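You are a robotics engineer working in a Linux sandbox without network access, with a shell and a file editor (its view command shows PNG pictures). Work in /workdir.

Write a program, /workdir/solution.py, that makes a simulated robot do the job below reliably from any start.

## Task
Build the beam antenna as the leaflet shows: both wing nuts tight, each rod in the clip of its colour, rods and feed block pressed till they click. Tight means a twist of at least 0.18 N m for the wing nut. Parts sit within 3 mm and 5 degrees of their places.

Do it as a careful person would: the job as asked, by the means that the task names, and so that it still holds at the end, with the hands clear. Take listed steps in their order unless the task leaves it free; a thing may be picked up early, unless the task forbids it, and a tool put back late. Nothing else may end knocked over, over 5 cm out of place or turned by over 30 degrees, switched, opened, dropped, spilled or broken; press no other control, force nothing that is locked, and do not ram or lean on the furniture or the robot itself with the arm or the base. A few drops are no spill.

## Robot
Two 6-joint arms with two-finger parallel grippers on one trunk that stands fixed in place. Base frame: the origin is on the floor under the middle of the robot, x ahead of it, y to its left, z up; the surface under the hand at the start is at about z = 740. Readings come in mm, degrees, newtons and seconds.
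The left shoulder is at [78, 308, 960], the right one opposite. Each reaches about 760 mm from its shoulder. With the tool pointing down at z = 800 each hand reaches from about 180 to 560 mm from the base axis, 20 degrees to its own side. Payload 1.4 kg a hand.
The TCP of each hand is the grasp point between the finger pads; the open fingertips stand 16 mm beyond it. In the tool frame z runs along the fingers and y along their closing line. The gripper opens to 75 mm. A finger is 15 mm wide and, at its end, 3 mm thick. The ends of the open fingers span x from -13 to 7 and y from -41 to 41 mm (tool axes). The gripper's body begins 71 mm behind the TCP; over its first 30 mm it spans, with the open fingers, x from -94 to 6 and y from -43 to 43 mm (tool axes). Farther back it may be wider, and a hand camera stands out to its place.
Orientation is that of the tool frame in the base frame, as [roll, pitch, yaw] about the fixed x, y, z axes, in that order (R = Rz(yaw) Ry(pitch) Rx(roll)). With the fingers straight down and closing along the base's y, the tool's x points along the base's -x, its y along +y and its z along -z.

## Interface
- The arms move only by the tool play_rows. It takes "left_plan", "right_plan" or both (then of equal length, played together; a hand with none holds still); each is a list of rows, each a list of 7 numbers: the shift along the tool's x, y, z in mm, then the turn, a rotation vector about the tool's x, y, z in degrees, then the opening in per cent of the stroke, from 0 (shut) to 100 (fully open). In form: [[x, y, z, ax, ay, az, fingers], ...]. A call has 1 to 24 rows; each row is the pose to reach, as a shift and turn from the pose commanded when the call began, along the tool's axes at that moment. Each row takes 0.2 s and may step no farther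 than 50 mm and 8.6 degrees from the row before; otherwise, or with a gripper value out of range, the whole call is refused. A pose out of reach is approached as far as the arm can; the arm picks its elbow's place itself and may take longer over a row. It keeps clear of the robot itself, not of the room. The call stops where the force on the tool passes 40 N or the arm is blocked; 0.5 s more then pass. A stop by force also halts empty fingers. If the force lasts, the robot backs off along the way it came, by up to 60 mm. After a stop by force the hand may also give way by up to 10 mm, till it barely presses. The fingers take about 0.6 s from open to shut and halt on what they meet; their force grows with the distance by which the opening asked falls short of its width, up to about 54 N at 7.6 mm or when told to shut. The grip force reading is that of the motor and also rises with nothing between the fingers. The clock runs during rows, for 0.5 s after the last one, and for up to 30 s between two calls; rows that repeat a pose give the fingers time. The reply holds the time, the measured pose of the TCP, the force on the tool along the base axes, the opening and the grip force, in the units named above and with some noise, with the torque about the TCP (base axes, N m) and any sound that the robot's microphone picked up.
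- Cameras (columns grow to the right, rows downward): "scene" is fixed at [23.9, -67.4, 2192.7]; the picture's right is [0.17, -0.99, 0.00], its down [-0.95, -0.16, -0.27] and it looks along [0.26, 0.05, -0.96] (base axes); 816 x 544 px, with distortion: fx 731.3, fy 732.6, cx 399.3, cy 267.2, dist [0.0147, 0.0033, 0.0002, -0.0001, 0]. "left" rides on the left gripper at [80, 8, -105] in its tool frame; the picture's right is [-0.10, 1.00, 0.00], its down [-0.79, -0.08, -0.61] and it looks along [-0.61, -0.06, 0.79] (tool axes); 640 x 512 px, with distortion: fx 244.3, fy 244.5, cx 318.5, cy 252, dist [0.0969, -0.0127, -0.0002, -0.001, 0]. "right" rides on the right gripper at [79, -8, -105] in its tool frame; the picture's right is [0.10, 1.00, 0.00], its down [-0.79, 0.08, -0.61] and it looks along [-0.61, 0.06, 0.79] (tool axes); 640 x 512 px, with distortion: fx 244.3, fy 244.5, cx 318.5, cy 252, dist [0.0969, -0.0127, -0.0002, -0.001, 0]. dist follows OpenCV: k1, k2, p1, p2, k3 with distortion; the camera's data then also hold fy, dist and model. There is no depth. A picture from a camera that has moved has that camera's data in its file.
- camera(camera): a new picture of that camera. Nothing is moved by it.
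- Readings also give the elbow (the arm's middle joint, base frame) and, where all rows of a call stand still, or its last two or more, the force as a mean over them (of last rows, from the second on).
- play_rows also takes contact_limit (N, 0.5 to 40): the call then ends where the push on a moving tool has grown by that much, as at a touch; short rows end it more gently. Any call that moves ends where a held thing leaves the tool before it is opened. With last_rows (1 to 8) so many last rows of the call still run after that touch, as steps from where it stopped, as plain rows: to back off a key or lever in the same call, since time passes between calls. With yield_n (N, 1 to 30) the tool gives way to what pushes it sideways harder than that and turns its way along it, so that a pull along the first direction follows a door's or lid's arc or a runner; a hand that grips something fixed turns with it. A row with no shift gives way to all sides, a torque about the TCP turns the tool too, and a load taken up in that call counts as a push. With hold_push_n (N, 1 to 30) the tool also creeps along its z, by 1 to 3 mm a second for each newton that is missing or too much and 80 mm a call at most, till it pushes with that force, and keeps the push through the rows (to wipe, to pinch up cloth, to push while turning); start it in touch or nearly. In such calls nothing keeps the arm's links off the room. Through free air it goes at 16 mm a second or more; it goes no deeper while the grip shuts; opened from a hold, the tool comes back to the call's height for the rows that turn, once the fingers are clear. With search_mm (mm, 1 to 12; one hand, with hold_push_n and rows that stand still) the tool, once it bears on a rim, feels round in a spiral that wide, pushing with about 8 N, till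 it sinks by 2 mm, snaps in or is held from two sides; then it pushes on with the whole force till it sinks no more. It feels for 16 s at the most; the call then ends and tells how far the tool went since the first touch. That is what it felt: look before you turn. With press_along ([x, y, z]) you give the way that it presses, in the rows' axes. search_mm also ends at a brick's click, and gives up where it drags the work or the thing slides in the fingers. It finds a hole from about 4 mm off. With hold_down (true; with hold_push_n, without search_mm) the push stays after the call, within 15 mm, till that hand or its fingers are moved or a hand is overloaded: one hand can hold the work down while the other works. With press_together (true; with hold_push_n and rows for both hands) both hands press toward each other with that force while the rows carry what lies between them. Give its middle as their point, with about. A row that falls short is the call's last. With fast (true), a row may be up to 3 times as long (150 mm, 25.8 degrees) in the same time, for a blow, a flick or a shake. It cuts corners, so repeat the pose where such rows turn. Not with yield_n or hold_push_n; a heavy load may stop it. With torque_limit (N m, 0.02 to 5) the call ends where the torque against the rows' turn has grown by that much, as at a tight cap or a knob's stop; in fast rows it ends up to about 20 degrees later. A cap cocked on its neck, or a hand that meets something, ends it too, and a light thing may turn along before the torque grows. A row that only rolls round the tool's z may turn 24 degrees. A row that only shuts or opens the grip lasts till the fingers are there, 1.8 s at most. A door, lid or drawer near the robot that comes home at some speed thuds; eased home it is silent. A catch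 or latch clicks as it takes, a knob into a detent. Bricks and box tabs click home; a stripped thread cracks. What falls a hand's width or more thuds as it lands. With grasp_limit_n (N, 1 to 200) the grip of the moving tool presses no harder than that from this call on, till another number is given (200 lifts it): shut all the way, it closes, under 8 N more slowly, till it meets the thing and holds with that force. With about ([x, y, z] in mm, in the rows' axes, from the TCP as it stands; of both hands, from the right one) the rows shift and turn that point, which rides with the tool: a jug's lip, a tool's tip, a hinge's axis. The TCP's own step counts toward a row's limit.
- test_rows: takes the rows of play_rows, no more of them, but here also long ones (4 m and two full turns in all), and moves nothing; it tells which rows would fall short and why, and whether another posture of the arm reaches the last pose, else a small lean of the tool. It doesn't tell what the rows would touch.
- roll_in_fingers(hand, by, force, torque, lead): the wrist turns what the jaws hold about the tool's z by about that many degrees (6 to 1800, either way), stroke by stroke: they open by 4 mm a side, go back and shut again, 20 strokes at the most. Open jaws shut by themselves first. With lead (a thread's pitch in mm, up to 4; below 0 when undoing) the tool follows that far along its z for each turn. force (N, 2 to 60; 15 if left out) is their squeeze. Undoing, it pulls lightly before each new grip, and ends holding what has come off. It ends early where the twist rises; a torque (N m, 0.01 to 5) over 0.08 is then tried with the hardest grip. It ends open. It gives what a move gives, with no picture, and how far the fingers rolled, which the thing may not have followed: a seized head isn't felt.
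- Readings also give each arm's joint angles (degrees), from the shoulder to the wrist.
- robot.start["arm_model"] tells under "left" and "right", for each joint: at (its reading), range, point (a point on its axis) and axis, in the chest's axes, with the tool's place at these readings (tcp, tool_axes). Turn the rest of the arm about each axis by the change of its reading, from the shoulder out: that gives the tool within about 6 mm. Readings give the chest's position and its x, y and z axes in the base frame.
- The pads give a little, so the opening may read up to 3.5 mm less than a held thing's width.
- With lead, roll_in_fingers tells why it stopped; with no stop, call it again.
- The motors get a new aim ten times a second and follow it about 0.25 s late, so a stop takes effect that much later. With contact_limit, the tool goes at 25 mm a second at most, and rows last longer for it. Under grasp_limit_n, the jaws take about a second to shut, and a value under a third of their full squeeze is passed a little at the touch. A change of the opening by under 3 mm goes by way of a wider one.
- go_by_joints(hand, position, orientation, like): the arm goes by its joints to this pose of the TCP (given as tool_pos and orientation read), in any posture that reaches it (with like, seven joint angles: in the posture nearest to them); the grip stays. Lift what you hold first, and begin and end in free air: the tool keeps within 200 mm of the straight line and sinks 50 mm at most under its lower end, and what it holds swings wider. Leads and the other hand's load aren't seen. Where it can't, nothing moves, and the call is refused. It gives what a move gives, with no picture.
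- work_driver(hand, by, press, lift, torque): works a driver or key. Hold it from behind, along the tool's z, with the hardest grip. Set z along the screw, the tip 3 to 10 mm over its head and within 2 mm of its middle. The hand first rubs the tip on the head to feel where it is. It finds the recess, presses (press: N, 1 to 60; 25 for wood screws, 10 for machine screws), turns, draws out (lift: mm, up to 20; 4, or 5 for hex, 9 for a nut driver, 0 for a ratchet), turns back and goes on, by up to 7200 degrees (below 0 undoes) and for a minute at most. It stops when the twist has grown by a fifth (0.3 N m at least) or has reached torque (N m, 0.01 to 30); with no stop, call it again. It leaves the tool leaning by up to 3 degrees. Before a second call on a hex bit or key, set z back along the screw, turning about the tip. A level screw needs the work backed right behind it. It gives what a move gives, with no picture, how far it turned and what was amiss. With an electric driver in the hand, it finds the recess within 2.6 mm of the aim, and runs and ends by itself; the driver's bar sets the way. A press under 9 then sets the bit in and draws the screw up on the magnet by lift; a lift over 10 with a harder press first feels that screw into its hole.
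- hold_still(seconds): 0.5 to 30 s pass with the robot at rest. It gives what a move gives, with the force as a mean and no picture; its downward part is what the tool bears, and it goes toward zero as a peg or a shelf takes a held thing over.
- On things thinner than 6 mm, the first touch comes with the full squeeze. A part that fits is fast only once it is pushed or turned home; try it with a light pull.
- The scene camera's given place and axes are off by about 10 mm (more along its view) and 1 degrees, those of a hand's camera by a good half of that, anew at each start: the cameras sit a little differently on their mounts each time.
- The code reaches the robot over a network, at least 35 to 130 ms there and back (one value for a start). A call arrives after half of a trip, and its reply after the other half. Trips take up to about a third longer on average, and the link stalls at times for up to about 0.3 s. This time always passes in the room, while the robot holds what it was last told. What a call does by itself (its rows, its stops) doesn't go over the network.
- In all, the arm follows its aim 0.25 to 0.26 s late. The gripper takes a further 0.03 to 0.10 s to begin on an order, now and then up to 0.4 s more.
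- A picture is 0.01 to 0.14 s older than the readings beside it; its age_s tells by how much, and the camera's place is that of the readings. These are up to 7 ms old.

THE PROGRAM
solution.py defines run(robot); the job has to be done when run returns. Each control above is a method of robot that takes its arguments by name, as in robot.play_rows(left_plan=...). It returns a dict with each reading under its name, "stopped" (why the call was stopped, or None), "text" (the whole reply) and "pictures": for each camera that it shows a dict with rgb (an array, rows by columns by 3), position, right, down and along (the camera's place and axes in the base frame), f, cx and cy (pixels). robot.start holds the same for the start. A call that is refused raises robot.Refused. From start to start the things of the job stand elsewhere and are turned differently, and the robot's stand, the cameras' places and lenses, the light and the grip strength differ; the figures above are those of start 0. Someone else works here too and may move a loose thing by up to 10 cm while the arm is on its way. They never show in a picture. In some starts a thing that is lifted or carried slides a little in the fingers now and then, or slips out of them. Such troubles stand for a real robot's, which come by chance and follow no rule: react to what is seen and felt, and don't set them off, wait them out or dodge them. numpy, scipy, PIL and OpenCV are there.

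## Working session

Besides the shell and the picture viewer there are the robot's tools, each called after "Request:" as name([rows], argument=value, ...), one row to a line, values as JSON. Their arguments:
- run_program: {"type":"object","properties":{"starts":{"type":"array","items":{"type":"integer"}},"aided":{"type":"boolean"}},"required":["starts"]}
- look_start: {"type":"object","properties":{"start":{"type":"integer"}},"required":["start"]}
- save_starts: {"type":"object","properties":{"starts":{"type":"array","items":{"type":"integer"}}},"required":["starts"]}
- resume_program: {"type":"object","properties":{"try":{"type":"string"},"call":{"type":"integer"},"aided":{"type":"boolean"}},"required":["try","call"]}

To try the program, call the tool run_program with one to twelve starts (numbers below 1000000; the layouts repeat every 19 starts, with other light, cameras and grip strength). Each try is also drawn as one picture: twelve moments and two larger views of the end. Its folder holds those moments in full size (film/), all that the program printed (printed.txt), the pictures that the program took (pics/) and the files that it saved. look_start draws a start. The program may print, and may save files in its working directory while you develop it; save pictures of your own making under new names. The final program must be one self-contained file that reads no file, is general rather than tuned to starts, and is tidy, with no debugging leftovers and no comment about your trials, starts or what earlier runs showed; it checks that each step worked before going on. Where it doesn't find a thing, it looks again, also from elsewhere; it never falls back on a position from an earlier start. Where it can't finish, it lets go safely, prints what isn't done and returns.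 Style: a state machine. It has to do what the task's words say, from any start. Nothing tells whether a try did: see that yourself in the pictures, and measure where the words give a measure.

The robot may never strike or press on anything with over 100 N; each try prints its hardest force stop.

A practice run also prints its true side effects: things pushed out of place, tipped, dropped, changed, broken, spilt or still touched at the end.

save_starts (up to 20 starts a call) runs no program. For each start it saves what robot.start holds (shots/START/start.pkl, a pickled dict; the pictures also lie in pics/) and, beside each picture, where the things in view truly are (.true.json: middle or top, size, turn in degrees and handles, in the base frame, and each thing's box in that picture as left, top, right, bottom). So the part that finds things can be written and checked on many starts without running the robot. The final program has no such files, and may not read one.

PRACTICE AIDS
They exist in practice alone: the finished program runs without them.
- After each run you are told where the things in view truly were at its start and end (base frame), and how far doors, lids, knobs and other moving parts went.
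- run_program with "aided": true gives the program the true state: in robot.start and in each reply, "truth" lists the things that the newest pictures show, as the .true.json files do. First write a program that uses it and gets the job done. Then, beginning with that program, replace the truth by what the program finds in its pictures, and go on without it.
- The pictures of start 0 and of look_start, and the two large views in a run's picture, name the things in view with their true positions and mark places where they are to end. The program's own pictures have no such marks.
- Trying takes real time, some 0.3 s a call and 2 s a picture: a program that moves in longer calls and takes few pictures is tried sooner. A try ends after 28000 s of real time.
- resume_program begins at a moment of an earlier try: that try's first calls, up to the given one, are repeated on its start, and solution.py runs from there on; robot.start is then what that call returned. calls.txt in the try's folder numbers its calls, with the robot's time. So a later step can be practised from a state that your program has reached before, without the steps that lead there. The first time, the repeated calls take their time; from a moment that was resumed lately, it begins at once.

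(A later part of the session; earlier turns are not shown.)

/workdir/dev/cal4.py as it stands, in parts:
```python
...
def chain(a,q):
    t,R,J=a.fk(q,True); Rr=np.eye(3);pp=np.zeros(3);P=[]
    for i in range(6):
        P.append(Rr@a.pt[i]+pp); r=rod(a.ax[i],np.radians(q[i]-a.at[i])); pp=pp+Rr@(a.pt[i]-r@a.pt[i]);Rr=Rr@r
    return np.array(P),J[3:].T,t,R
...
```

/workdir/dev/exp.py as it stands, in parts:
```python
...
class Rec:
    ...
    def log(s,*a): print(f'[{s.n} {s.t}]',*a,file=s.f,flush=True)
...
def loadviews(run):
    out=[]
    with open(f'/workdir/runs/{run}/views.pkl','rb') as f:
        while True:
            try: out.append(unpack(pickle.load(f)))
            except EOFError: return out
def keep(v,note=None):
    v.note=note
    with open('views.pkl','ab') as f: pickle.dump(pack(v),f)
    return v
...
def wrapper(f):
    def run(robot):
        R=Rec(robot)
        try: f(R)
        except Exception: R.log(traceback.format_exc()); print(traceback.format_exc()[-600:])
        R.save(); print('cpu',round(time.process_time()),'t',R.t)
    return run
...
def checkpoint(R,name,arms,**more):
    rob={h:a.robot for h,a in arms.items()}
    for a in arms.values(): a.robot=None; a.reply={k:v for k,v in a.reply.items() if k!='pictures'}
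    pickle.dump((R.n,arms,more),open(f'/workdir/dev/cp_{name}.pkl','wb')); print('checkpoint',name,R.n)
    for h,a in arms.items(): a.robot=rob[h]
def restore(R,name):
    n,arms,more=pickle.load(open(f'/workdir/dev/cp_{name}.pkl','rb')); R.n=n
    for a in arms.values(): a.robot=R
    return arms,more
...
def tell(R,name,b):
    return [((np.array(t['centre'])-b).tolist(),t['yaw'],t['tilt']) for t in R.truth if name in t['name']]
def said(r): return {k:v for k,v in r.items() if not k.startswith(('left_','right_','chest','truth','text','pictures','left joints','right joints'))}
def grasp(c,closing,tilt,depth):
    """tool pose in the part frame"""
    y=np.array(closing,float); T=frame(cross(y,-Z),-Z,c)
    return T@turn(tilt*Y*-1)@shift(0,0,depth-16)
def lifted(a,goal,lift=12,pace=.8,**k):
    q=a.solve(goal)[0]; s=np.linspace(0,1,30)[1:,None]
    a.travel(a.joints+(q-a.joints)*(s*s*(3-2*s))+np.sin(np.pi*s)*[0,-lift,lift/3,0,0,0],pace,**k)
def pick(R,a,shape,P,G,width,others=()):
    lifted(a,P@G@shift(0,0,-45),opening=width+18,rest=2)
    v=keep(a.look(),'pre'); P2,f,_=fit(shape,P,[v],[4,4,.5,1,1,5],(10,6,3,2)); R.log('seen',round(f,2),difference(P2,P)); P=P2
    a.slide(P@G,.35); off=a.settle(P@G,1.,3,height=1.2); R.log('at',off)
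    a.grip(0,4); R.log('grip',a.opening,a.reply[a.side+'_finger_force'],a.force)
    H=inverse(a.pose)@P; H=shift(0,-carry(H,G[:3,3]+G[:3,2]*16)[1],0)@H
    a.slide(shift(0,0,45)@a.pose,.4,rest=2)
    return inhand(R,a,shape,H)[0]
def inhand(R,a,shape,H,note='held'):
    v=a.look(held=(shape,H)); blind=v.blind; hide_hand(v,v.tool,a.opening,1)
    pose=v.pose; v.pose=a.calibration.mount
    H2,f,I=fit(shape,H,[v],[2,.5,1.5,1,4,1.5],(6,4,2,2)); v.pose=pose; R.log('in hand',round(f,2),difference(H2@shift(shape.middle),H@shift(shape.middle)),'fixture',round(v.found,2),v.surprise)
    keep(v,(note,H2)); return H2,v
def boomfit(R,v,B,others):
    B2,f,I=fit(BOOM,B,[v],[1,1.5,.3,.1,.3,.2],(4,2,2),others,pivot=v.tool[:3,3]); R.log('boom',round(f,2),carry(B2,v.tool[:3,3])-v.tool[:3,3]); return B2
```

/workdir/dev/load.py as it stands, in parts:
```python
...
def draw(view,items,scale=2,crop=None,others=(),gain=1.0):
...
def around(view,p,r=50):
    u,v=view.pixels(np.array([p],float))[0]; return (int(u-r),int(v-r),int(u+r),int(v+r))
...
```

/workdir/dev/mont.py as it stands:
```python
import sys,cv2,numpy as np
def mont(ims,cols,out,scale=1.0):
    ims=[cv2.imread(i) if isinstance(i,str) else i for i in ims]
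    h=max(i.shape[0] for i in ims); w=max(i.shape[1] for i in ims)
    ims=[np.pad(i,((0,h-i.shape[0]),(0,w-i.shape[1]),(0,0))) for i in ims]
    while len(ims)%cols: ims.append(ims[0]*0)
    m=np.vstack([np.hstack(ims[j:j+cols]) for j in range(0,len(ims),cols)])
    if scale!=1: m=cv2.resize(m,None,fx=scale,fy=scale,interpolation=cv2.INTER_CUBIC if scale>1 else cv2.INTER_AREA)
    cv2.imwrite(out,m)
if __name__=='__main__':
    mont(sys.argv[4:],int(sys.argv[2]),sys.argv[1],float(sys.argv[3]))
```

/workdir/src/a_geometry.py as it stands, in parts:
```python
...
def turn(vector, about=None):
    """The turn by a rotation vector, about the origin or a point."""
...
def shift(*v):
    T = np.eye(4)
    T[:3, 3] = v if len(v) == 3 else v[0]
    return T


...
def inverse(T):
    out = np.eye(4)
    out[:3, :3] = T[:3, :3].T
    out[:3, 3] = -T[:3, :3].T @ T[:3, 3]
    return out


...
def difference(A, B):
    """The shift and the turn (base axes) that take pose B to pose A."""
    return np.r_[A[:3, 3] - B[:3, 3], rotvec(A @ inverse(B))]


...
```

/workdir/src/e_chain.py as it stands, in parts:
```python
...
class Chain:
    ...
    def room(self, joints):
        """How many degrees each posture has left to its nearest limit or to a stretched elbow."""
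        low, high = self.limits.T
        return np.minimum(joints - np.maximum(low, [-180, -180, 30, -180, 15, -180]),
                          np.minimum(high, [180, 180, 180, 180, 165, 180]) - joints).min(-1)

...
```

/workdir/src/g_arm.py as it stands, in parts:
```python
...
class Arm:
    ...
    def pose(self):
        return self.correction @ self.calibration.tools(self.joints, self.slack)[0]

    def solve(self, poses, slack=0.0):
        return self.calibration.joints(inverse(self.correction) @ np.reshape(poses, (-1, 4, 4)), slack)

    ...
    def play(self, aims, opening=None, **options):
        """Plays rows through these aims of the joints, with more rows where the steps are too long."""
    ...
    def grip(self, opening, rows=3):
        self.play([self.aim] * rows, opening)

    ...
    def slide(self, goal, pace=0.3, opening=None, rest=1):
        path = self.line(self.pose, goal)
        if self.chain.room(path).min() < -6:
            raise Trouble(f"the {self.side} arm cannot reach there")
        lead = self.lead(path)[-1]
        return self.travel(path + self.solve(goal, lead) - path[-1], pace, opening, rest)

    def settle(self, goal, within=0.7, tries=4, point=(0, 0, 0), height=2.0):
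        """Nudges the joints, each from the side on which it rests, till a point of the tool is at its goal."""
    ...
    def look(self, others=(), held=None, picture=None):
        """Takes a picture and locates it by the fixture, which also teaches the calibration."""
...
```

```bash
cd /workdir; cat src/f_board.py src/g_arm.py
```

```text
# ---------------------------------------------------------------------------- finding the board


def hide_hand(view, tool, opening, margin):
    """Marks the pixels that the camera's own hand covers."""
    mask = np.zeros(view.blind.shape, np.uint8)
    for corners in hand_shape(round(opening)).corners:
        outline = cv2.convexHull(view.pixels(carry(tool, corners)).astype(np.int32))
        cv2.fillConvexPoly(mask, outline, 1)
    view.blind = cv2.dilate(mask, np.ones((2 * margin + 1,) * 2, np.uint8)) > 0


class MatPixels:
    """A picture's pixels that show the pale blue mat, and those of the table round it."""

    def __init__(self, view, middle):
        tones = cv2.GaussianBlur(view.rgb, (0, 0), 1.5).astype(np.float32) + 4
        red, green, blue = np.log(tones).transpose(2, 0, 1)
        colours = np.dstack([blue - red, 2 * green - red - blue, tones.mean(2)])
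        grid = np.stack(np.meshgrid(np.arange(-200, 200, 8.0), np.arange(-500, 500, 8.0), [MAT]), -1).reshape(-1, 3)
        pixels = view.pixels(grid + middle)
        seen = view.sample(colours, np.vstack([pixels[view.shows(pixels)], view.lens[:2, 2]]))
        seen = seen[seen[:, 2] >= 0.55 * np.percentile(seen[:, 2], 80)]
        usual = np.median(seen[seen[:, 0] >= np.percentile(seen[:, 0], 65, method="lower")], axis=0)
        off = colours - usual
        clear = (colours[..., 2] > 0.4 * usual[2]) & ~view.blind
        mat = clear & (off[..., 0] > -0.08) & (off[..., 0] < 0.15) & (abs(off[..., 1]) < 0.1)
        mat = cv2.morphologyEx(mat.astype(np.uint8), cv2.MORPH_OPEN, np.ones((5, 5), np.uint8))
        table = (clear & (off[..., 0] < -0.3)).astype(np.uint8)
        near = np.ones((31, 31), np.uint8)
        groups = [mat, mat & cv2.dilate(table, near), table & cv2.dilate(mat, near)]
        groups = [np.argwhere(group)[:, ::-1] for group in groups]
        groups = [group[np.linspace(0, len(group) - 1, min(len(group), 400)).astype(int)] for group in groups]
        self.inside = np.repeat([1, 1, -1], [len(group) for group in groups])
        self.rays = view.rays(np.vstack(groups)) @ view.pose[:3, :3] if len(self.inside) else np.zeros((0, 3))

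    def misfit(self, cameras, tolerance):
        """For rows of camera poses on the bench: how many pixels would fall on the wrong side of the mat's edge."""
        rays = self.rays @ cameras[:, :3, :3].transpose(0, 2, 1)
        eye = cameras[:, None, :3, 3]
        spots = eye[..., :2] + rays[..., :2] * (MAT - eye[..., 2:]) / np.minimum(rays[..., 2:], -1e-3)
        wrong = np.maximum(np.maximum(MAT_LOW - spots, spots - MAT_HIGH).max(2) * self.inside, 0)
        return (wrong / (wrong + tolerance)).sum(1)


def find_stand(views):
    """Roughly the robot's base frame on the bench, from pictures whose poses are in the base frame."""
    pixels = [MatPixels(view, np.array([480, 0, 0])) for view in views]
    best = np.array([500.0, 0, 0])
    for steps, counts in (((40, 40, 1), (5, 10, 0)), ((12, 12, 3), (3, 3, 3))):
        trials = best + np.array(list(itertools.product(*(range(-n, n + 1) for n in counts)))) * steps
        stands = np.array([turn(-yaw * Z) @ shift(-x, -y, 0) for x, y, yaw in trials])
        cost = sum(p.misfit(stands @ view.pose, 40) for p, view in zip(pixels, views)) + trials[:, 2] ** 2
        best = trials[cost.argmin()]
    return stands[cost.argmin()]


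def find_board(view, doubt):
    """Locates a camera whose pose is only roughly known: first by the mat, then by the fixture's edges."""
    pixels, given, random = MatPixels(view, np.zeros(3)), view.pose, np.random.default_rng(0)
    mean, spread = np.zeros(6), doubt
    for tolerance in np.geomspace(40, 4, 12):
        steps = random.multivariate_normal(mean, spread, 200)
        cameras = np.tile(given, (len(steps), 1, 1))
        cameras[:, :3, :3] = Rotation.from_rotvec(steps[:, 3:], degrees=True).as_matrix() @ given[:3, :3]
        cameras[:, :3, 3] += steps[:, :3]
        cost = pixels.misfit(cameras, tolerance) + (steps @ np.linalg.inv(doubt) * steps).sum(1)
        best = steps[cost.argsort()[:25]]
        mean, spread = best.mean(0), 0.3 * spread + np.cov(best.T)
    view.pose = nudge(given, mean)
    starts = np.vstack([np.zeros(6), random.multivariate_normal(np.zeros(6), spread + doubt / 100, 4)])
    return locate(view, FIXTURE, doubt, (12, 8, 5, 3, 2), starts=starts)


# ---------------------------------------------------------------------------- one arm


class Trouble(Exception):
    """A step did not work as planned."""


def read_pose(reply, side):
    T = shift(reply[side + "_tool_pos"])
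    T[:3, :3] = Rotation.from_euler("xyz", reply[side + "_orientation"], degrees=True).as_matrix()
    return T


def row_lengths(poses):
    """The steps between these poses, as shares of the longest step that a row may take."""
    steps = differences(poses[1:], poses[:-1])
    return np.maximum(np.linalg.norm(steps[:, :3], axis=1) / 50, np.linalg.norm(steps[:, 3:], axis=1) / 8.6)


class Arm:
    """Moves one hand to true poses on the bench, allowing for the soft joints and their friction."""

    STIFFNESS = np.radians([80, 80, 80, 10, 10, 10])
    FRICTION = np.array([[-0.24, -0.85, -0.55, -0.35, -0.3, -0.3], [0.26, 0.85, 0.4, 0.35, 0.3, 0.33]])

    def __init__(self, robot, side):
        self.robot, self.side, self.sign = robot, side, 1 if side == "left" else -1
        self.chain = Chain(robot.start["arm_model"][side], np.array(robot.start["chest position"]))
        self.mount = inverse(read_pose(robot.start, side)) @ View(robot.start["pictures"][side]).pose
        self.calibration = Calibration(self.chain, np.eye(4), self.mount)
        self.correction = np.eye(4)
        self.take(robot.start)
        self.aim, self.asked, self.aim_known = self.joints, STROKE, False

    def take(self, reply):
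        self.reply = reply
        self.joints = self.chain.solve(read_pose(reply, self.side)[None])[0]
        self.opening = float(reply[self.side + "_grip_width"])
        self.force = np.array(reply[self.side + "_wrist_force"], float)
        self.torque = np.array(reply[self.side + "_torque"], float)

    @property
    def slack(self):
        return self.aim - self.joints

    @property
    def pose(self):
        return self.correction @ self.calibration.tools(self.joints, self.slack)[0]

    def solve(self, poses, slack=0.0):
        return self.calibration.joints(inverse(self.correction) @ np.reshape(poses, (-1, 4, 4)), slack)

    def poses(self, joints):
        return self.correction @ self.calibration.tools(joints)

    def effort(self, joints, force, point=(0, 0, 0), torque=(0, 0, 0)):
        """How far the aim must lead these joints to put this force at a point of the tool, and this torque."""
        tool, axes, points = self.chain.forward(joints)
        back = self.calibration.stand[:3, :3].T
        lever = (tool[:, :3, :3] @ np.array(point, float) + tool[:, :3, 3])[:, None] - points
        moment = cross(lever, (np.array(force, float) @ back.T).reshape(-1, 1, 3)) / 1000 + back @ np.array(torque)
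        return (axes * moment).sum(2) / self.STIFFNESS

    def jump(self, joints):
        """Goes to a posture in free air by an absolute order, after which the aim is known exactly."""
        tool = self.chain.forward(joints)[0][0]
        like = np.zeros(7)
        like[self.chain.used] = joints
        self.take(self.robot.go_by_joints(
            hand=self.side, position=tool[:3, 3].tolist(), like=like.tolist(),
            orientation=Rotation.from_matrix(tool[:3, :3]).as_euler("xyz", degrees=True).tolist()))
        self.aim, self.aim_known = np.array(joints, float), not self.reply["stopped"]

    def play(self, aims, opening=None, **options):
        """Plays rows through these aims of the joints, with more rows where the steps are too long."""
        aims = np.vstack([self.aim, aims])
        while (lengths := row_lengths(self.chain.forward(aims)[0])).max() > 0.97:
            long = np.flatnonzero(lengths > 0.97)
            aims = np.insert(aims, long + 1, (aims[long] + aims[long + 1]) / 2, axis=0)
        self.asked = self.asked if opening is None else opening
        aims, sounds = aims[1:], ""
        while len(aims):
            tools = self.chain.forward(np.vstack([self.aim, aims[:24]]))[0]
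            steps = differences(inverse(tools[0]) @ tools[1:], np.eye(4)[None])
            steps = steps[:np.argmax(np.r_[np.linalg.norm(steps[:, 3:], axis=1), 999] > 168)]
            rows = np.c_[steps, np.full(len(steps), 100 * self.asked / STROKE)].round(4).tolist()
            self.take(self.robot.play_rows(**{self.side + "_plan": rows}, **options))
            sounds += self.reply["text"]
            if self.reply["stopped"] or "out of reach" in self.reply["text"]:
                self.aim, self.aim_known = self.joints, False
                raise Trouble(f"the {self.side} arm stopped: {self.reply['stopped'] or 'out of reach'}")
            self.aim, aims = aims[len(rows) - 1], aims[len(rows):]
        return sounds

    def grip(self, opening, rows=3):
        self.play([self.aim] * rows, opening)

    def lead(self, path):
        """How far the aim must lead each posture of a path for the joints to overcome their friction."""
        lead, anchor, leads = self.slack.clip(*self.FRICTION), self.joints, []
        for joints in path:
            moved = abs(joints - anchor) > 0.03
            lead = np.where(moved, np.where(joints > anchor, self.FRICTION[1], self.FRICTION[0]), lead)
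            anchor = np.where(moved, joints, anchor)
            leads.append(lead)
        return np.array(leads)

    def travel(self, path, pace=0.8, opening=None, rest=1):
        """Follows a path of postures from the present one, easing in and out; pace 1 is the top speed."""
        path = np.vstack([self.joints, path])
        gone = np.r_[0, np.cumsum(row_lengths(self.chain.forward(path)[0]) + 1e-6)]
        ramp = 1 + 2.5 * min(1, pace + 0.2)
        count = int(np.ceil(gone[-1] / pace + ramp))
        k = np.arange(count) + 0.5
        speed = np.minimum(1, np.minimum(k / ramp, ((count - k) / (ramp + 0.5)) ** 1.5))
        steps = np.column_stack([np.interp(np.cumsum(speed) / speed.sum() * gone[-1], gone, q) for q in path.T])
        aims = steps + self.lead(steps)
        return self.play(np.vstack([aims, *[aims[-1]] * rest]), opening)

    def line(self, start, goal):
        """The postures along a straight line between two poses."""
        count = int(3 * row_lengths(np.array([start, goal]))[0]) + 1
        return self.solve([blend(start, goal, (k + 1) / count) for k in range(count)])

    def slide(self, goal, pace=0.3, opening=None, rest=1):
        path = self.line(self.pose, goal)
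        if self.chain.room(path).min() < -6:
            raise Trouble(f"the {self.side} arm cannot reach there")
        lead = self.lead(path)[-1]
        return self.travel(path + self.solve(goal, lead) - path[-1], pace, opening, rest)

    def settle(self, goal, within=0.7, tries=4, point=(0, 0, 0), height=2.0):
        """Nudges the joints, each from the side on which it rests, till a point of the tool is at its goal."""
        for attempt in range(tries + 1):
            off = difference(goal @ shift(point), self.pose @ shift(point))
            if attempt == tries or (norm(off[:2]) < within and abs(off[2]) < height and norm(off[3:]) < 1.5):
                return off
            error, due = self.nudges(off, point, np.array([within, within, height, 1.5, 1.5, 1.5]))
            lead = np.where(due, self.FRICTION[(error > 0).astype(int), range(6)], self.slack)
            lead = np.where(due & (self.slack * error > 0), (lead + self.slack) / 2, lead)
            play = self.calibration.errors(self.joints, lead) - self.calibration.errors(self.joints, self.slack)
            aim = self.joints + error - play[0] + lead
            self.play([self.aim + share * (aim - self.aim) for share in (0.6, 0.9, 1)])

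    def nudges(self, off, point, tolerance):
        """The turns of as few joints as will do, for a small move of a point of the tool."""
        place = self.poses(self.joints + np.vstack([np.zeros(6), 0.1 * np.eye(6)])) @ shift(point)
        J = differences(place[1:], place[:1]).T / 0.1 / tolerance[:, None]
        best = None
        for due in itertools.product((False, True), repeat=6):
            used = J * due
            error = np.linalg.solve(used.T @ used + 0.05 * np.eye(6), used.T @ (off / tolerance))
            flips = np.array(due) * (0.1 + 0.15 * (self.slack * error < 0))
            cost = norm(J @ error - off / tolerance) ** 2 + flips.sum() + 0.05 * error @ error
            if best is None or cost < best[0]:
                best = cost, error, np.array(due)
        return best[1:]

    def picture(self):
        picture = self.robot.camera(camera=self.side)["pictures"][self.side]
        self.joints = self.chain.solve((View(picture).pose @ inverse(self.mount))[None])[0]
        return picture

    def study_fingers(self, pictures, opening):
        """Finds how the camera sits on the hand from pictures of the empty fingers."""
        views = [View(picture) for picture in pictures]
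        for view in views:
            view.pose = self.calibration.mount
        shape, eye, doubt = hand_shape(round(opening, 1)), views[0].pose[:3, 3], Calibration.DOUBT[30:]
        starts = sorted(itertools.product((0, -5, 5, -10, 10), (0, -4, 4, -8, 8), (0, -7, 7, -14, 14)), key=norm)
        results = []
        for start in starts:
            results.append(fit(shape, shift(start), views, doubt, (6, 4, 2), prior=np.eye(4), most=120, pivot=eye))
            if len(results) > 6 and max(result[1] for result in results) > 0.78:
                break
        pose = max(results, key=lambda result: result[1])[0]
        pose, found, information = fit(shape, pose, views, doubt, (3, 2), prior=np.eye(4), pivot=eye)
        if found > 0.55:
            self.calibration.add_glance(inverse(pose) @ views[0].pose, information / len(views))
        return found

    def look(self, others=(), held=None, picture=None):
        """Takes a picture and locates it by the fixture, which also teaches the calibration."""
        view, calibration = View(picture or self.picture()), self.calibration
        view.pose, doubt = calibration.expect(self.joints, self.slack)
        expected, tool = view.pose, view.pose @ inverse(calibration.mount)
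        hide_hand(view, tool, self.opening, 3 if calibration.glances else 14)
        others = [*others, (held[0], tool @ held[1])] if held else others
        blur = 240 * np.sqrt(np.trace(doubt[:3, :3]) / 200 ** 2 + np.radians(1) ** 2 * np.trace(doubt[3:, 3:]))
        if blur > 9:
            pose, view.found, information = find_board(view, doubt)
        else:
            pose, view.found, information = locate(view, FIXTURE, doubt, (8, 4, 2) if blur > 2 else (5, 3, 2), others)
            if view.found < 0.55:
                pose, view.found, information = locate(view, FIXTURE, 9 * doubt, (14, 8, 4, 2), others)
        view.pose = pose if view.found > 0.5 else expected
        if view.found > 0.55:
            calibration.add_sight(self.joints, self.slack, pose, information)
        self.correction = view.pose @ inverse(calibration.expect(self.joints, self.slack)[0])
        view.tool, view.surprise = view.pose @ inverse(calibration.mount), difference(pose, expected)
        return view
```

```bash
cd /workdir; cat dev/load.py dev/exp.py dev/e3.py
```

```text
import os
os.environ.setdefault('OPENBLAS_NUM_THREADS','1')
import glob as _g, pickle, json, time, sys
for _f in sorted(_g.glob('/workdir/src/*.py')): exec(compile(open(_f).read(),_f,'exec'))
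np.set_printoptions(precision=2,suppress=True,linewidth=170)
from mont import mont
def draw(view,items,scale=2,crop=None,others=(),gain=1.0):
    im=cv2.cvtColor(view.rgb,cv2.COLOR_RGB2BGR)
    if gain!=1: im=(255*(im/255.)**(1/gain)).astype(np.uint8)
    x0,y0,x1,y1=crop or (0,0,im.shape[1],im.shape[0])
    im=cv2.warpAffine(im,np.array([[scale,0,-x0*scale+(scale-1)/2],[0,scale,-y0*scale+(scale-1)/2]],float),(int((x1-x0)*scale),int((y1-y0)*scale)),flags=cv2.INTER_CUBIC)
    for k,(s,T) in enumerate(items):
        i=view.visible(s,T,[o for o in list(items)+list(others) if o[1] is not T])
        P=carry(T,s.outline(carry(inverse(T),view.pose[:3,3]))[0][i])
        for u,v in (view.pixels(P)-[x0,y0]+.5)*scale-.5:
            cv2.circle(im,(int(u*8),int(v*8)),7,[(255,0,255),(0,255,0),(0,255,255),(0,0,255),(255,255,0)][k%5],-1,cv2.LINE_AA,3)
    return im
def around(view,p,r=50):
    u,v=view.pixels(np.array([p],float))[0]; return (int(u-r),int(v-r),int(u+r),int(v+r))
def logviews(run):
    log=pickle.load(open(f'/workdir/runs/{run}/log.pkl','rb')); out=[]; last=None
    for n,r in log:
        if n=='pic':
            for c,p in r['pictures'].items():
                v=View(p); v.hand=c; v.reading=last; v.given=v.pose.copy(); out.append(v)
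        elif 'left_tool_pos' in r: last=r
    return out
"""harness for experiments"""
from load import *
import traceback
class Rec:
    """records the calls"""
    def __init__(s,robot): s.r=robot; s.start=robot.start; s.Refused=robot.Refused; s.n=0; s.f=open('log.txt','w'); s.calls=[]; s.truth=robot.start.get('truth'); s.t=0
    def __getattr__(s,name):
        def call(**k):
            r=getattr(s.r,name)(**k); s.n+=1; s.t=r.get('t',s.t)
            if r.get('truth'): s.truth=r['truth']
            s.calls.append((name,k,{a:b for a,b in r.items() if a!='pictures'})); return r
        return call
    def log(s,*a): print(f'[{s.n} {s.t}]',*a,file=s.f,flush=True)
    def save(s): pickle.dump(s.calls,open('calls.pkl','wb'))
def down(p,yaw=0,tilt=0,side=0): return shift(p)@turn(yaw*Z)@turn(-tilt*Y)@turn(side*X)@np.diag([-1.,1,-1,1])
def pack(v):
    return dict(png=cv2.imencode('.png',v.rgb)[1],lens=v.lens,dist=v.dist,pose=v.pose,blind=np.packbits(v.blind),**{k:getattr(v,k) for k in('found','tool','surprise','note') if hasattr(v,k)})
def unpack(d):
    v=View.__new__(View); v.__dict__.update(d); v.rgb=cv2.imdecode(d['png'],1); v.blind=np.unpackbits(d['blind']).reshape(v.rgb.shape[:2])>0; v.smooth=None; return v
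def loadviews(run):
    out=[]
    with open(f'/workdir/runs/{run}/views.pkl','rb') as f:
        while True:
            try: out.append(unpack(pickle.load(f)))
            except EOFError: return out
def keep(v,note=None):
    v.note=note
    with open('views.pkl','ab') as f: pickle.dump(pack(v),f)
    return v
def begin(robot):
    arms={h:Arm(robot,h) for h in('left','right')}
    vs={c:View(p) for c,p in robot.start['pictures'].items()}
    for h,a in arms.items(): hide_hand(vs[h],read_pose(robot.start,h),a.opening,14)
    stand=find_stand(list(vs.values()))
    for h,a in arms.items():
        a.calibration=Calibration(a.chain,stand,a.mount)
    return arms,stand
def park(a): return np.array([-40.*a.sign*a.chain.axes[0,2]*-1,5,95,78,90,0])
def swing(a,goal,pace=.8,**k):
    q=a.solve(goal)[0] if np.ndim(goal)==2 else goal
    a.travel(np.linspace(a.joints,q,30)[1:],pace,**k)
def reachable(a,p,yaw=None,least=0):
    base=carry(a.calibration.stand,a.chain.points[0]); az=heading(np.array(p)-base)
    for t in range(least,60,3):
        T=shift(p)@turn(az*Z)@turn(-t*Y)@turn(((az if yaw is None else yaw)-az)*Z)@np.diag([-1.,1,-1,1])
        if a.chain.room(a.solve(T))[0]>8: return T
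def wrapper(f):
    def run(robot):
        R=Rec(robot)
        try: f(R)
        except Exception: R.log(traceback.format_exc()); print(traceback.format_exc()[-600:])
        R.save(); print('cpu',round(time.process_time()),'t',R.t)
    return run
def survey(R,arms,which=('left','right')):
    for a in sorted(arms.values(),key=lambda a:-a.sign*a.reply[a.side+'_tool_pos'][1]):
        a.start=R.start['pictures'][a.side]; keep(a.look(picture=a.start),(a.side,'start')); a.jump(park(a))
    for a in [arms[h] for h in which]:
        pics=[a.start]
        for k,(x,y,z,yaw) in enumerate([(-170,330,900,10),(-20,340,890,-10),(-20,190,890,-25),(-20,40,900,-10),(-170,30,900,-25),(-170,180,890,0)]):
            T=reachable(a,[x,y*a.sign,z],yaw*a.sign)
            if T is None: continue
            swing(a,T,rest=2,opening=75 if k<3 else 20); pics.append(a.picture())
            if k==2: a.study_fingers(pics,75); pics=[pics[-1]]
            keep(a.look(picture=pics[-1]),(a.side,k))
        a.study_fingers(pics[1:],a.opening); swing(a,park(a),opening=75)
def checkpoint(R,name,arms,**more):
    rob={h:a.robot for h,a in arms.items()}
    for a in arms.values(): a.robot=None; a.reply={k:v for k,v in a.reply.items() if k!='pictures'}
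    pickle.dump((R.n,arms,more),open(f'/workdir/dev/cp_{name}.pkl','wb')); print('checkpoint',name,R.n)
    for h,a in arms.items(): a.robot=rob[h]
def restore(R,name):
    n,arms,more=pickle.load(open(f'/workdir/dev/cp_{name}.pkl','rb')); R.n=n
    for a in arms.values(): a.robot=R
    return arms,more
def things(R):
    """bench poses (upright parts) from the truth"""
    T={}
    for t in R.start['truth']: T.setdefault(t['name'],[]).append(t)
    b=np.array(T['antenna boom'][0]['centre'])*[1,1,0]; out={}
    for k,L in T.items():
        n=k.split()[0] if 'rod' in k else {'mast bracket':'bracket','wing nut':'nut','purple feed block':'feed'}.get(k)
        for i,t in enumerate(L):
            if n: out[n+(str(i) if n=='nut' else '')]=shift(np.array(t['centre'])-b)@turn(t['yaw']*Z)@shift(0,0,-t['size'][2]/2)
    return out,b
def tell(R,name,b):
    return [((np.array(t['centre'])-b).tolist(),t['yaw'],t['tilt']) for t in R.truth if name in t['name']]
def said(r): return {k:v for k,v in r.items() if not k.startswith(('left_','right_','chest','truth','text','pictures','left joints','right joints'))}
def grasp(c,closing,tilt,depth):
    """tool pose in the part frame"""
    y=np.array(closing,float); T=frame(cross(y,-Z),-Z,c)
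    return T@turn(tilt*Y*-1)@shift(0,0,depth-16)
def lifted(a,goal,lift=12,pace=.8,**k):
    q=a.solve(goal)[0]; s=np.linspace(0,1,30)[1:,None]
    a.travel(a.joints+(q-a.joints)*(s*s*(3-2*s))+np.sin(np.pi*s)*[0,-lift,lift/3,0,0,0],pace,**k)
def pick(R,a,shape,P,G,width,others=()):
    lifted(a,P@G@shift(0,0,-45),opening=width+18,rest=2)
    v=keep(a.look(),'pre'); P2,f,_=fit(shape,P,[v],[4,4,.5,1,1,5],(10,6,3,2)); R.log('seen',round(f,2),difference(P2,P)); P=P2
    a.slide(P@G,.35); off=a.settle(P@G,1.,3,height=1.2); R.log('at',off)
    a.grip(0,4); R.log('grip',a.opening,a.reply[a.side+'_finger_force'],a.force)
    H=inverse(a.pose)@P; H=shift(0,-carry(H,G[:3,3]+G[:3,2]*16)[1],0)@H
    a.slide(shift(0,0,45)@a.pose,.4,rest=2)
    return inhand(R,a,shape,H)[0]
def inhand(R,a,shape,H,note='held'):
    v=a.look(held=(shape,H)); blind=v.blind; hide_hand(v,v.tool,a.opening,1)
    pose=v.pose; v.pose=a.calibration.mount
    H2,f,I=fit(shape,H,[v],[2,.5,1.5,1,4,1.5],(6,4,2,2)); v.pose=pose; R.log('in hand',round(f,2),difference(H2@shift(shape.middle),H@shift(shape.middle)),'fixture',round(v.found,2),v.surprise)
    keep(v,(note,H2)); return H2,v
def boomfit(R,v,B,others):
    B2,f,I=fit(BOOM,B,[v],[1,1.5,.3,.1,.3,.2],(4,2,2),others,pivot=v.tool[:3,3]); R.log('boom',round(f,2),carry(B2,v.tool[:3,3])-v.tool[:3,3]); return B2
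from exp import *
def main(R):
    arms,stand=begin(R); P,b=things(R); survey(R,arms); a=arms['left']
    checkpoint(R,'survey',arms,P=P,b=b)
    S=SHAPES['bracket']; G=grasp([0,0,8],X,0,3)
    H=pick(R,a,S,P['bracket'],G,15)
    goal=shift(0,189,BOOM_TOP)@turn(90*Z)
    lifted(a,shift(0,0,30)@goal@inverse(H),rest=2)
    H,v=inhand(R,a,S,H); B=boomfit(R,v,np.eye(4),[(S,v.tool@H)])
    for dz in (15,):
        T=shift(0,0,dz)@B@goal@inverse(H); a.slide(T,.25); R.log('settle',a.settle(T,.6,5,H[:3,3]))
    H,v=inhand(R,a,S,H); R.log('off',difference(a.pose@H,B@goal))
    a.slide(shift(0,0,-3)@B@goal@inverse(H),.1); R.log('down',difference(a.pose@H,B@goal),a.force,said(a.reply))
    H,v=inhand(R,a,S,H); R.log(tell(R,'bracket',b))
    if difference(a.pose@H,B@goal)[2]>3:
        checkpoint(R,'stuck',arms,P=P,b=b,H=H)
        r=R.play_rows(left_plan=[[0,0,0,0,0,0,0]]*4,hold_push_n=5,search_mm=4); a.take(r); a.aim=a.joints; R.log('search',difference(a.pose@H,B@goal),a.force,said(r))
    a.grip(30); a.slide(shift(0,0,50)@a.pose,.4,rest=2); v=keep(a.look(),'after'); R.log(tell(R,'bracket',b))
    a.jump(a.joints)
    S=SHAPES['nut']; nut=min((P['nut0'],P['nut1']),key=lambda T:-T[1,3]); G=grasp([0,0,15],X,0,8)
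    H=pick(R,a,S,nut,G,32)
    goal=shift(0,218,STUD_TOP)@turn(90*Z+40*Z)
    lifted(a,shift(0,0,20)@goal@inverse(H),rest=2)
    H,v=inhand(R,a,S,H); B=boomfit(R,v,np.eye(4),[(S,v.tool@H)])
    T=shift(0,0,4)@B@goal@inverse(H); a.slide(T,.25); R.log('settle',a.settle(T,.5,6,H[:3,3]))
    H,v=inhand(R,a,S,H); R.log('off',difference(a.pose@H,B@goal))
    checkpoint(R,'nut',arms,P=P,b=b,H=H,B=B,goal=goal)
    a.slide(shift(0,0,-8)@B@goal@inverse(H),.1); R.log('down',difference(a.pose@H,B@goal),a.force,said(a.reply))
    H,v=inhand(R,a,S,H); R.log(tell(R,'nut',b))
    C=B@goal
    for k in range(1,7):
        T=shift(0,0,-8)@C@turn(-30*k*Z)@inverse(H); q=a.solve(T)[0]; a.play([q+a.lead([q])[0]]*2); R.log('turn',k,difference(a.pose@H,C),a.force,a.torque,said(a.reply))
    H,v=inhand(R,a,S,H); R.log(tell(R,'nut',b))
    a.play([a.joints]*2); a.grip(50); v=keep(a.look(),'after'); R.log(tell(R,'nut',b))
run=wrapper(main)
```

```bash
cd /workdir; cat runs/011_start0/log.txt | cut -c1-260; ls runs/011_start0 runs/011_start0/pics | head -40; cat runs/011_start0/calls.txt | cut -c1-100 | tail -30
```

```text
[30 50.6] seen 0.86 [-0.05 -0.18 -0.16  0.4   0.29  0.65]
[34 56.2] at [ 0.49 -0.87  0.26 -0.27 -0.2   0.07]
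[35 57.8] grip 17.5 54.2 [0.3 0.9 2.9]
[37 59.7] in hand 0.75 [-0.53  0.02 -0.13  0.43 -0.58  0.33] fixture 0.84 [-0.93 -0.59 -0.67 -0.12  0.07 -0.19]
[39 63.2] in hand 0.77 [ 0.09 -0.21 -0.13 -0.81  0.4  -0.38] fixture 0.81 [ 0.04  0.56  0.45 -0.03 -0.1   0.08]
[39 63.2] boom 0.75 [ 0.14 -0.1  -0.03]
[42 67.2] settle [ 0.19  0.03  1.96  0.1  -0.11 -0.07]
[43 67.2] in hand 0.66 [-0.02 -0.07 -0.   -0.32  0.13 -0.21] fixture 0.81 [ 0.01  0.37 -0.24  0.02 -0.03  0.02]
[43 67.2] off [-0.41  0.14 12.24  0.25  0.3   0.29]
[44 69.3] down [ 0.2  -0.06  0.11  0.13 -0.05  0.24] [ 0.9 -0.1  4.6] {'stopped': None, 't': 69.3}
[45 69.3] in hand 0.71 [-0.01 -0.09  0.03 -0.1  -0.03  0.03] fixture 0.77 [-0.4   0.49  0.57  0.08  0.03 -0.03]
[45 69.3] [([-1.0, 189.0, 792.0], 90.0, 1)]
[48 73.0] [([-1.0, 190.0, 792.0], 90.0, 0)]
[51 77.8] seen 0.0 [0. 0. 0. 0. 0. 0.]
[51 77.8] Traceback (most recent call last):
  File "/workdir/dev/exp.py", line 50, in run
    try: f(R)
         ~^^^
  File "/workdir/dev/e3.py", line 21, in main
    H=pick(R,a,S,nut,G,32)
  File "/workdir/dev/exp.py", line 98, in pick
    a.slide(P@G,.35); off=a.settle(P@G,1.,3,height=1.2); R.log('at',off)
    ~~~~~~~^^^^^^^^^
  File "/workdir/src/g_arm.py", line 130, in slide
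    raise Trouble(f"the {self.side} arm cannot reach there")
load.Trouble: the left arm cannot reach there

runs/011_start0:
calls.pkl
calls.txt
film
film.png
log.txt
pics
printed.txt
solution.py
views.pkl

runs/011_start0/pics:
000_left.json
000_left.png
000_right.json
000_right.png
000_scene.json
000_scene.png
005_left.json
005_left.png
007_left.json
007_left.png
010_left.json
010_left.png
012_left.json
012_left.png
015_left.json
015_left.png
017_left.json
017_left.png
021_right.json
021_right.png
024_right.json
024_right.png
026_right.json
026_right.png
029_right.json
029_right.png
031_right.json
031_right.png
22 36.9 s play_rows
23 37.0 s camera
24 39.6 s play_rows
25 39.7 s camera
26 42.3 s play_rows
27 42.3 s camera
28 45.4 s play_rows
29 50.6 s play_rows
30 50.7 s camera
31 52.7 s play_rows
32 53.9 s play_rows
33 55.0 s play_rows
34 56.2 s play_rows
35 57.8 s play_rows
36 59.7 s play_rows
37 59.8 s camera
38 63.2 s play_rows
39 63.2 s camera
40 64.9 s play_rows
41 66.1 s play_rows
42 67.2 s play_rows
43 67.3 s camera
44 69.3 s play_rows
45 69.4 s camera
46 70.8 s play_rows
47 73.0 s play_rows
48 73.0 s camera
49 73.8 s go_by_joints
50 77.8 s play_rows
51 77.9 s camera
```

View /workdir/start0/pics/000_scene.png

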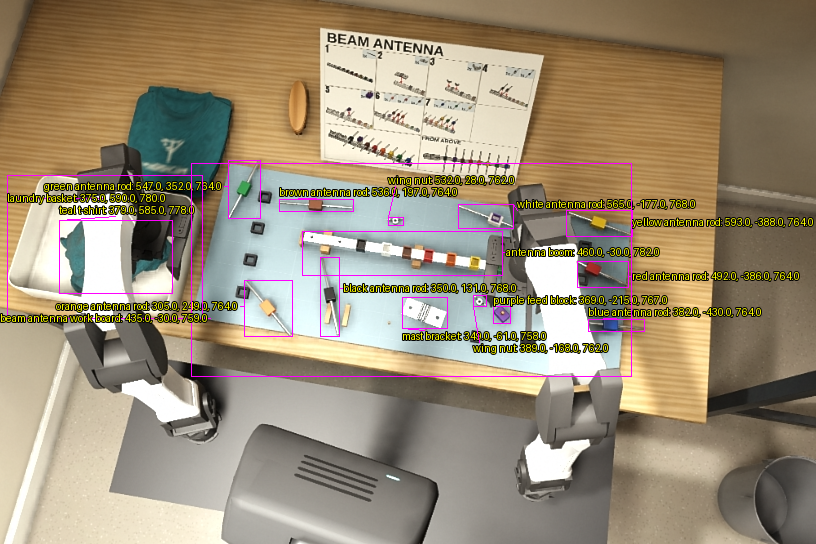

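```bash
cd /workdir; cat > dev/e4.py <<'EOF'
from exp import *
def options(a,P,closings,c,depth,tilts=range(-40,46,5)):
    for y in closings:
        for t in tilts:
            G=grasp(c,y,t,depth)
            if a.chain.room(a.solve([P@G,P@G@shift(0,0,-45)])).min()>4: yield y,t,G
def main(R):
    arms,m=restore(R,'survey'); P,b=m['P'],m['b']; a=arms['left']
    S=SHAPES['bracket']; G=grasp([0,0,8],X,0,3)
    H=pick(R,a,S,P['bracket'],G,15)
    goal=shift(0,189,BOOM_TOP)@turn(90*Z)
    lifted(a,shift(0,0,30)@goal@inverse(H),rest=2)
    H,v=inhand(R,a,S,H); B=boomfit(R,v,np.eye(4),[(S,v.tool@H)])
    T=shift(0,0,15)@B@goal@inverse(H); a.slide(T,.25); R.log('settle',a.settle(T,.6,5,H[:3,3]))
    H,v=inhand(R,a,S,H)
    a.slide(shift(0,0,-3)@B@goal@inverse(H),.1); R.log('down',difference(a.pose@H,B@goal),a.force,said(a.reply))
    a.grip(30); a.slide(shift(0,0,50)@a.pose,.4,rest=2); v=keep(a.look(),'after'); R.log(tell(R,'bracket',b))
    checkpoint(R,'bracket',arms,P=P,b=b)
    S=SHAPES['nut']; nut=min((P['nut0'],P['nut1']),key=lambda T:-T[1,3]); R.log(nut)
    best=None
    for y,t,G in options(a,nut,(X,-X,Y,-Y),[0,0,13],5):
        yaws=np.arange(360,-360,-10); q=a.solve([shift(0,218,STUD_TOP)@turn(w*Z)@G for w in yaws]); ok=a.chain.room(q)>5
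        run=0
        for i,w in enumerate(yaws):
            run=run+1 if ok[i] and (i==0 or abs(q[i]-q[i-1]).max()<40) else 0
            if best is None or run-abs(t)/10>best[0]: best=run-abs(t)/10,run,w+10*(run-1),y,t,G
    R.log(best[:5]); _,run,w,y,t,G=best
    H=pick(R,a,S,nut,G,32 if y[0] else 14)
    goal=shift(0,218,STUD_TOP)@turn(w*Z)
    lifted(a,shift(0,0,20)@goal@inverse(H),rest=2)
    H,v=inhand(R,a,S,H); B=boomfit(R,v,np.eye(4),[(S,v.tool@H)])
    T=shift(0,0,4)@B@goal@inverse(H); a.slide(T,.25); R.log('settle',a.settle(T,.5,6,H[:3,3]))
    H,v=inhand(R,a,S,H); R.log('off',difference(a.pose@H,B@goal))
    checkpoint(R,'nut',arms,P=P,b=b,H=H,B=B,goal=goal,run=run)
    a.slide(shift(0,0,-6)@B@goal@inverse(H),.1); R.log('down',difference(a.pose@H,B@goal),a.force,said(a.reply))
    H,v=inhand(R,a,S,H); R.log(tell(R,'nut',b))
    C=B@goal
    for k in range(1,min(7,run//3+1)):
        T=shift(0,0,-6)@C@turn(-30*k*Z)@inverse(H); a.slide(T,.5); R.log('turn',k,difference(a.pose@H,C),a.force,a.torque,said(a.reply))
    H,v=inhand(R,a,S,H); R.log(tell(R,'nut',b))
    a.play([a.joints]*2); a.grip(50); v=keep(a.look(),'after'); R.log(tell(R,'nut',b))
run=wrapper(main)
EOF
cat solution.py; sed -i 's/e3/e4/' solution.py
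```

```text
import sys
sys.path.insert(0,'/workdir/dev')
from e3 import run
```

Request:
resume_program(try="011_start0", call=28, aided=true)

```text
start 0: the program ran to its end; ended at 116 s after 47 calls; force stops 0; side effects: none; picture: runs/012_start0/film.png
truly, at the start (base frame, mm): mast bracket middle [349.0, -61.0, 758.0], turned 78.0 degrees; black antenna rod middle [350.0, 131.0, 768.0], turned 112.0 degrees; white antenna rod middle [565.0, -177.0, 768.0], turned 167.0 degrees; brown antenna rod middle [536.0, 197.0, 764.0], turned 5.0 degrees; red antenna rod middle [492.0, -386.0, 764.0], turned -18.0 degrees; orange antenna rod middle [305.0, 249.0, 764.0], turned 140.0 degrees; yellow antenna rod middle [593.0, -388.0, 764.0], turned 168.0 degrees; green antenna rod middle [547.0, 352.0, 764.0], turned -104.0 degrees; blue antenna rod middle [382.0, -430.0, 764.0], turned -177.0 degrees; purple feed block middle [369.0, -215.0, 767.0], turned 140.0 degrees; wing nut middle [532.0, 28.0, 762.0], turned 104.0 degrees; wing nut middle [389.0, -168.0, 762.0], turned 59.0 degrees; teal t-shirt middle [379.0, 585.0, 778.0], its own corners (two of the hem, then the upper outer ends) [[388.0, 707.0, 746.0], [369.0, 559.0, 745.0], [436.0, 579.0, 745.0], [403.0, 623.0, 750.0]], the middle of its top edge [405.0, 628.0, 770.0], 18% lying open; laundry basket middle [375.0, 590.0, 780.0], turned -90.0 degrees; antenna boom middle [460.0, -30.0, 782.0], turned -90.0 degrees; beam antenna work board middle [435.0, -30.0, 759.0], turned -90.0 degrees
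truly, at the end (base frame, mm): mast bracket middle [459.0, 159.0, 792.0], turned 90.0 degrees; black antenna rod middle [350.0, 131.0, 768.0], turned 112.0 degrees; white antenna rod middle [565.0, -177.0, 768.0], turned 167.0 degrees; brown antenna rod middle [536.0, 197.0, 764.0], turned 5.0 degrees; red antenna rod middle [492.0, -386.0, 764.0], turned -18.0 degrees; orange antenna rod middle [305.0, 249.0, 764.0], turned 140.0 degrees; yellow antenna rod middle [593.0, -388.0, 764.0], turned 168.0 degrees; green antenna rod middle [547.0, 352.0, 764.0], turned -104.0 degrees; blue antenna rod middle [382.0, -430.0, 764.0], turned -177.0 degrees; purple feed block middle [369.0, -215.0, 767.0], turned 140.0 degrees; wing nut middle [466.0, 169.0, 799.0], turned 12.0 degrees; wing nut middle [389.0, -168.0, 762.0], turned 59.0 degrees; antenna boom middle [460.0, -30.0, 782.0], turned -90.0 degrees; beam antenna work board middle [435.0, -30.0, 759.0], turned -90.0 degrees; clothes brush middle [755.0, 280.0, 757.0], turned -170.0 degrees; beam antenna leaflet middle [750.0, 3.0, 873.0], turned -89.0 degrees
checkpoint bracket 49
checkpoint nut 63
cpu 2 t 115.7
```

```bash
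cd /workdir; cat runs/012_start0/log.txt | cut -c1-260 | tail -32; cat > dev/show.py <<'EOF'
from exp import *
import sys
def show(run,idx,r=70,scale=3,cols=4,out='/workdir/v/s.png',gain=1.2,overlay=False):
    vs=loadviews(run); ims=[]
    for i in idx:
        v=vs[i]; p=v.tool[:3,3]+v.tool[:3,2]*15
        ims.append(draw(v,[],scale,around(v,p,r),gain=gain))
    while len(ims)%cols: ims.append(ims[0]*0)
    cv2.imwrite(out,np.vstack([np.hstack(ims[i:i+cols]) for i in range(0,len(ims),cols)]))
if __name__=='__main__': show(sys.argv[1],eval(sys.argv[2]),*map(int,sys.argv[3:]))
EOF
cd dev; python show.py 012_start0 "range(-6,0)" 70 3 3
```

```text
[38 62.0] in hand 0.77 [ 0.17 -0.08 -0.25 -0.29  0.42 -0.13] fixture 0.82 [-0.   -0.4  -0.09 -0.11 -0.04 -0.05]
[38 62.0] boom 0.75 [ 0.12 -0.03  0.01]
[44 69.5] settle [-0.09 -0.25  0.33  0.08  0.09  0.28]
[45 69.5] in hand 0.68 [ 0.07 -0.24 -0.14 -0.76  0.27 -0.41] fixture 0.8 [ 0.11  0.61  0.23 -0.04 -0.07  0.08]
[46 71.6] down [ 2.69  0.09 10.29  0.47 -0.28  0.24] [ 1.7 -1.   8.4] {'stopped': None, 't': 71.6}
[49 75.1] [([-1.0, 189.0, 792.0], 90.0, 0)]
[49 75.1] [[ -0.24  -0.97   0.    72.  ]
 [  0.97  -0.24   0.    58.  ]
 [  0.     0.     1.   752.  ]
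 [  0.     0.     0.     1.  ]]
[49 75.1] (20.5, 22, np.int64(180), array([1., 0., 0.]), 15)
[51 78.3] seen 0.72 [-0.14 -0.13 -0.   -0.   -0.18 -0.16]
[55 83.9] at [-1.37  0.42 -4.45  0.5  -0.36 -0.07]
[56 85.4] grip 30.8 54.0 [-1.9  0.8  0.6]
[58 87.4] in hand 0.74 [ 0.04  0.23 -0.99 -0.03 -0.49  0.39] fixture 0.6 [-2.77  2.21  0.19 -0.34 -0.15 -0.15]
[60 91.7] in hand 0.78 [ 0.48 -0.03 -0.78  0.35 -0.72 -0.06] fixture 0.45 [-0.78  0.73  1.   -0.24 -0.04  0.32]
[60 91.7] boom 0.29 [ 0.34 -0.09  0.04]
[62 94.6] settle [ 0.02 -0.16  0.71  0.04 -0.02  0.27]
[63 94.6] in hand 0.79 [ 0.16  0.01 -0.27  0.24  0.06 -0.24] fixture 0.44 [-1.49  2.81  1.12 -0.54  0.07  0.4 ]
[63 94.6] off [ 0.25 -0.31  3.6  -0.   -0.21 -0.08]
[64 96.3] down [-0.34  0.09  1.23 -0.13 -0.08  0.03] [0.  0.9 4.5] {'stopped': None, 't': 96.3}
[65 96.3] in hand 0.82 [ 0.2  -0.01 -0.32  0.29 -0.5   0.02] fixture 0.43 [-2.32  2.23  1.99 -0.45  0.04  0.32]
[65 96.3] [([-2.0, 221.0, 807.0], -180.0, 2), ([-71.0, -138.0, 762.0], 59.0, 0)]
[66 99.2] turn 1 [  1.29   1.47   2.09  -0.1   -0.36 -29.53] [ 0.4 -0.5  2.9] [0.03 0.06 0.02] {'stopped': None, 't': 99.2}
[67 102.0] turn 2 [  1.71   0.31   2.23   0.27  -0.75 -59.75] [ 1.2 -0.2  2.9] [0.03 0.04 0.05] {'stopped': None, 't': 102.0}
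[68 104.7] turn 3 [  2.23  -0.63   1.    -0.    -0.6  -89.83] [ 0.  -0.5  8.2] [0.03 0.12 0.03] {'stopped': None, 't': 104.7}
[69 107.5] turn 4 [   2.81   -2.22    0.96    0.31   -0.54 -119.89] [ 0.4 -0.2  7.5] [0.07 0.08 0.05] {'stopped': None, 't': 107.5}
[70 110.2] turn 5 [   2.7    -3.96    0.74    0.59   -1.46 -149.7 ] [-0.9 -0.4  5.9] [-0.04  0.05  0.02] {'stopped': None, 't': 110.2}
[71 113.0] turn 6 [   3.17   -4.66    0.95    1.27   -1.56 -179.83] [-0.1 -0.8  5.5] [0.01 0.04 0.01] {'stopped': None, 't': 113.0}
[72 113.0] in hand 0.77 [-0.05  0.01 -0.01 -0.13  0.53  0.44] fixture 0.61 [-0.82 -0.46  0.76  0.07 -0.33 -0.26]
[72 113.0] [([3.0, 211.0, 807.0], 0.0, 2), ([-71.0, -138.0, 762.0], 59.0, 0)]
[75 115.7] [([6.0, 199.0, 799.0], 12.0, 77), ([-71.0, -138.0, 762.0], 59.0, 0)]
```

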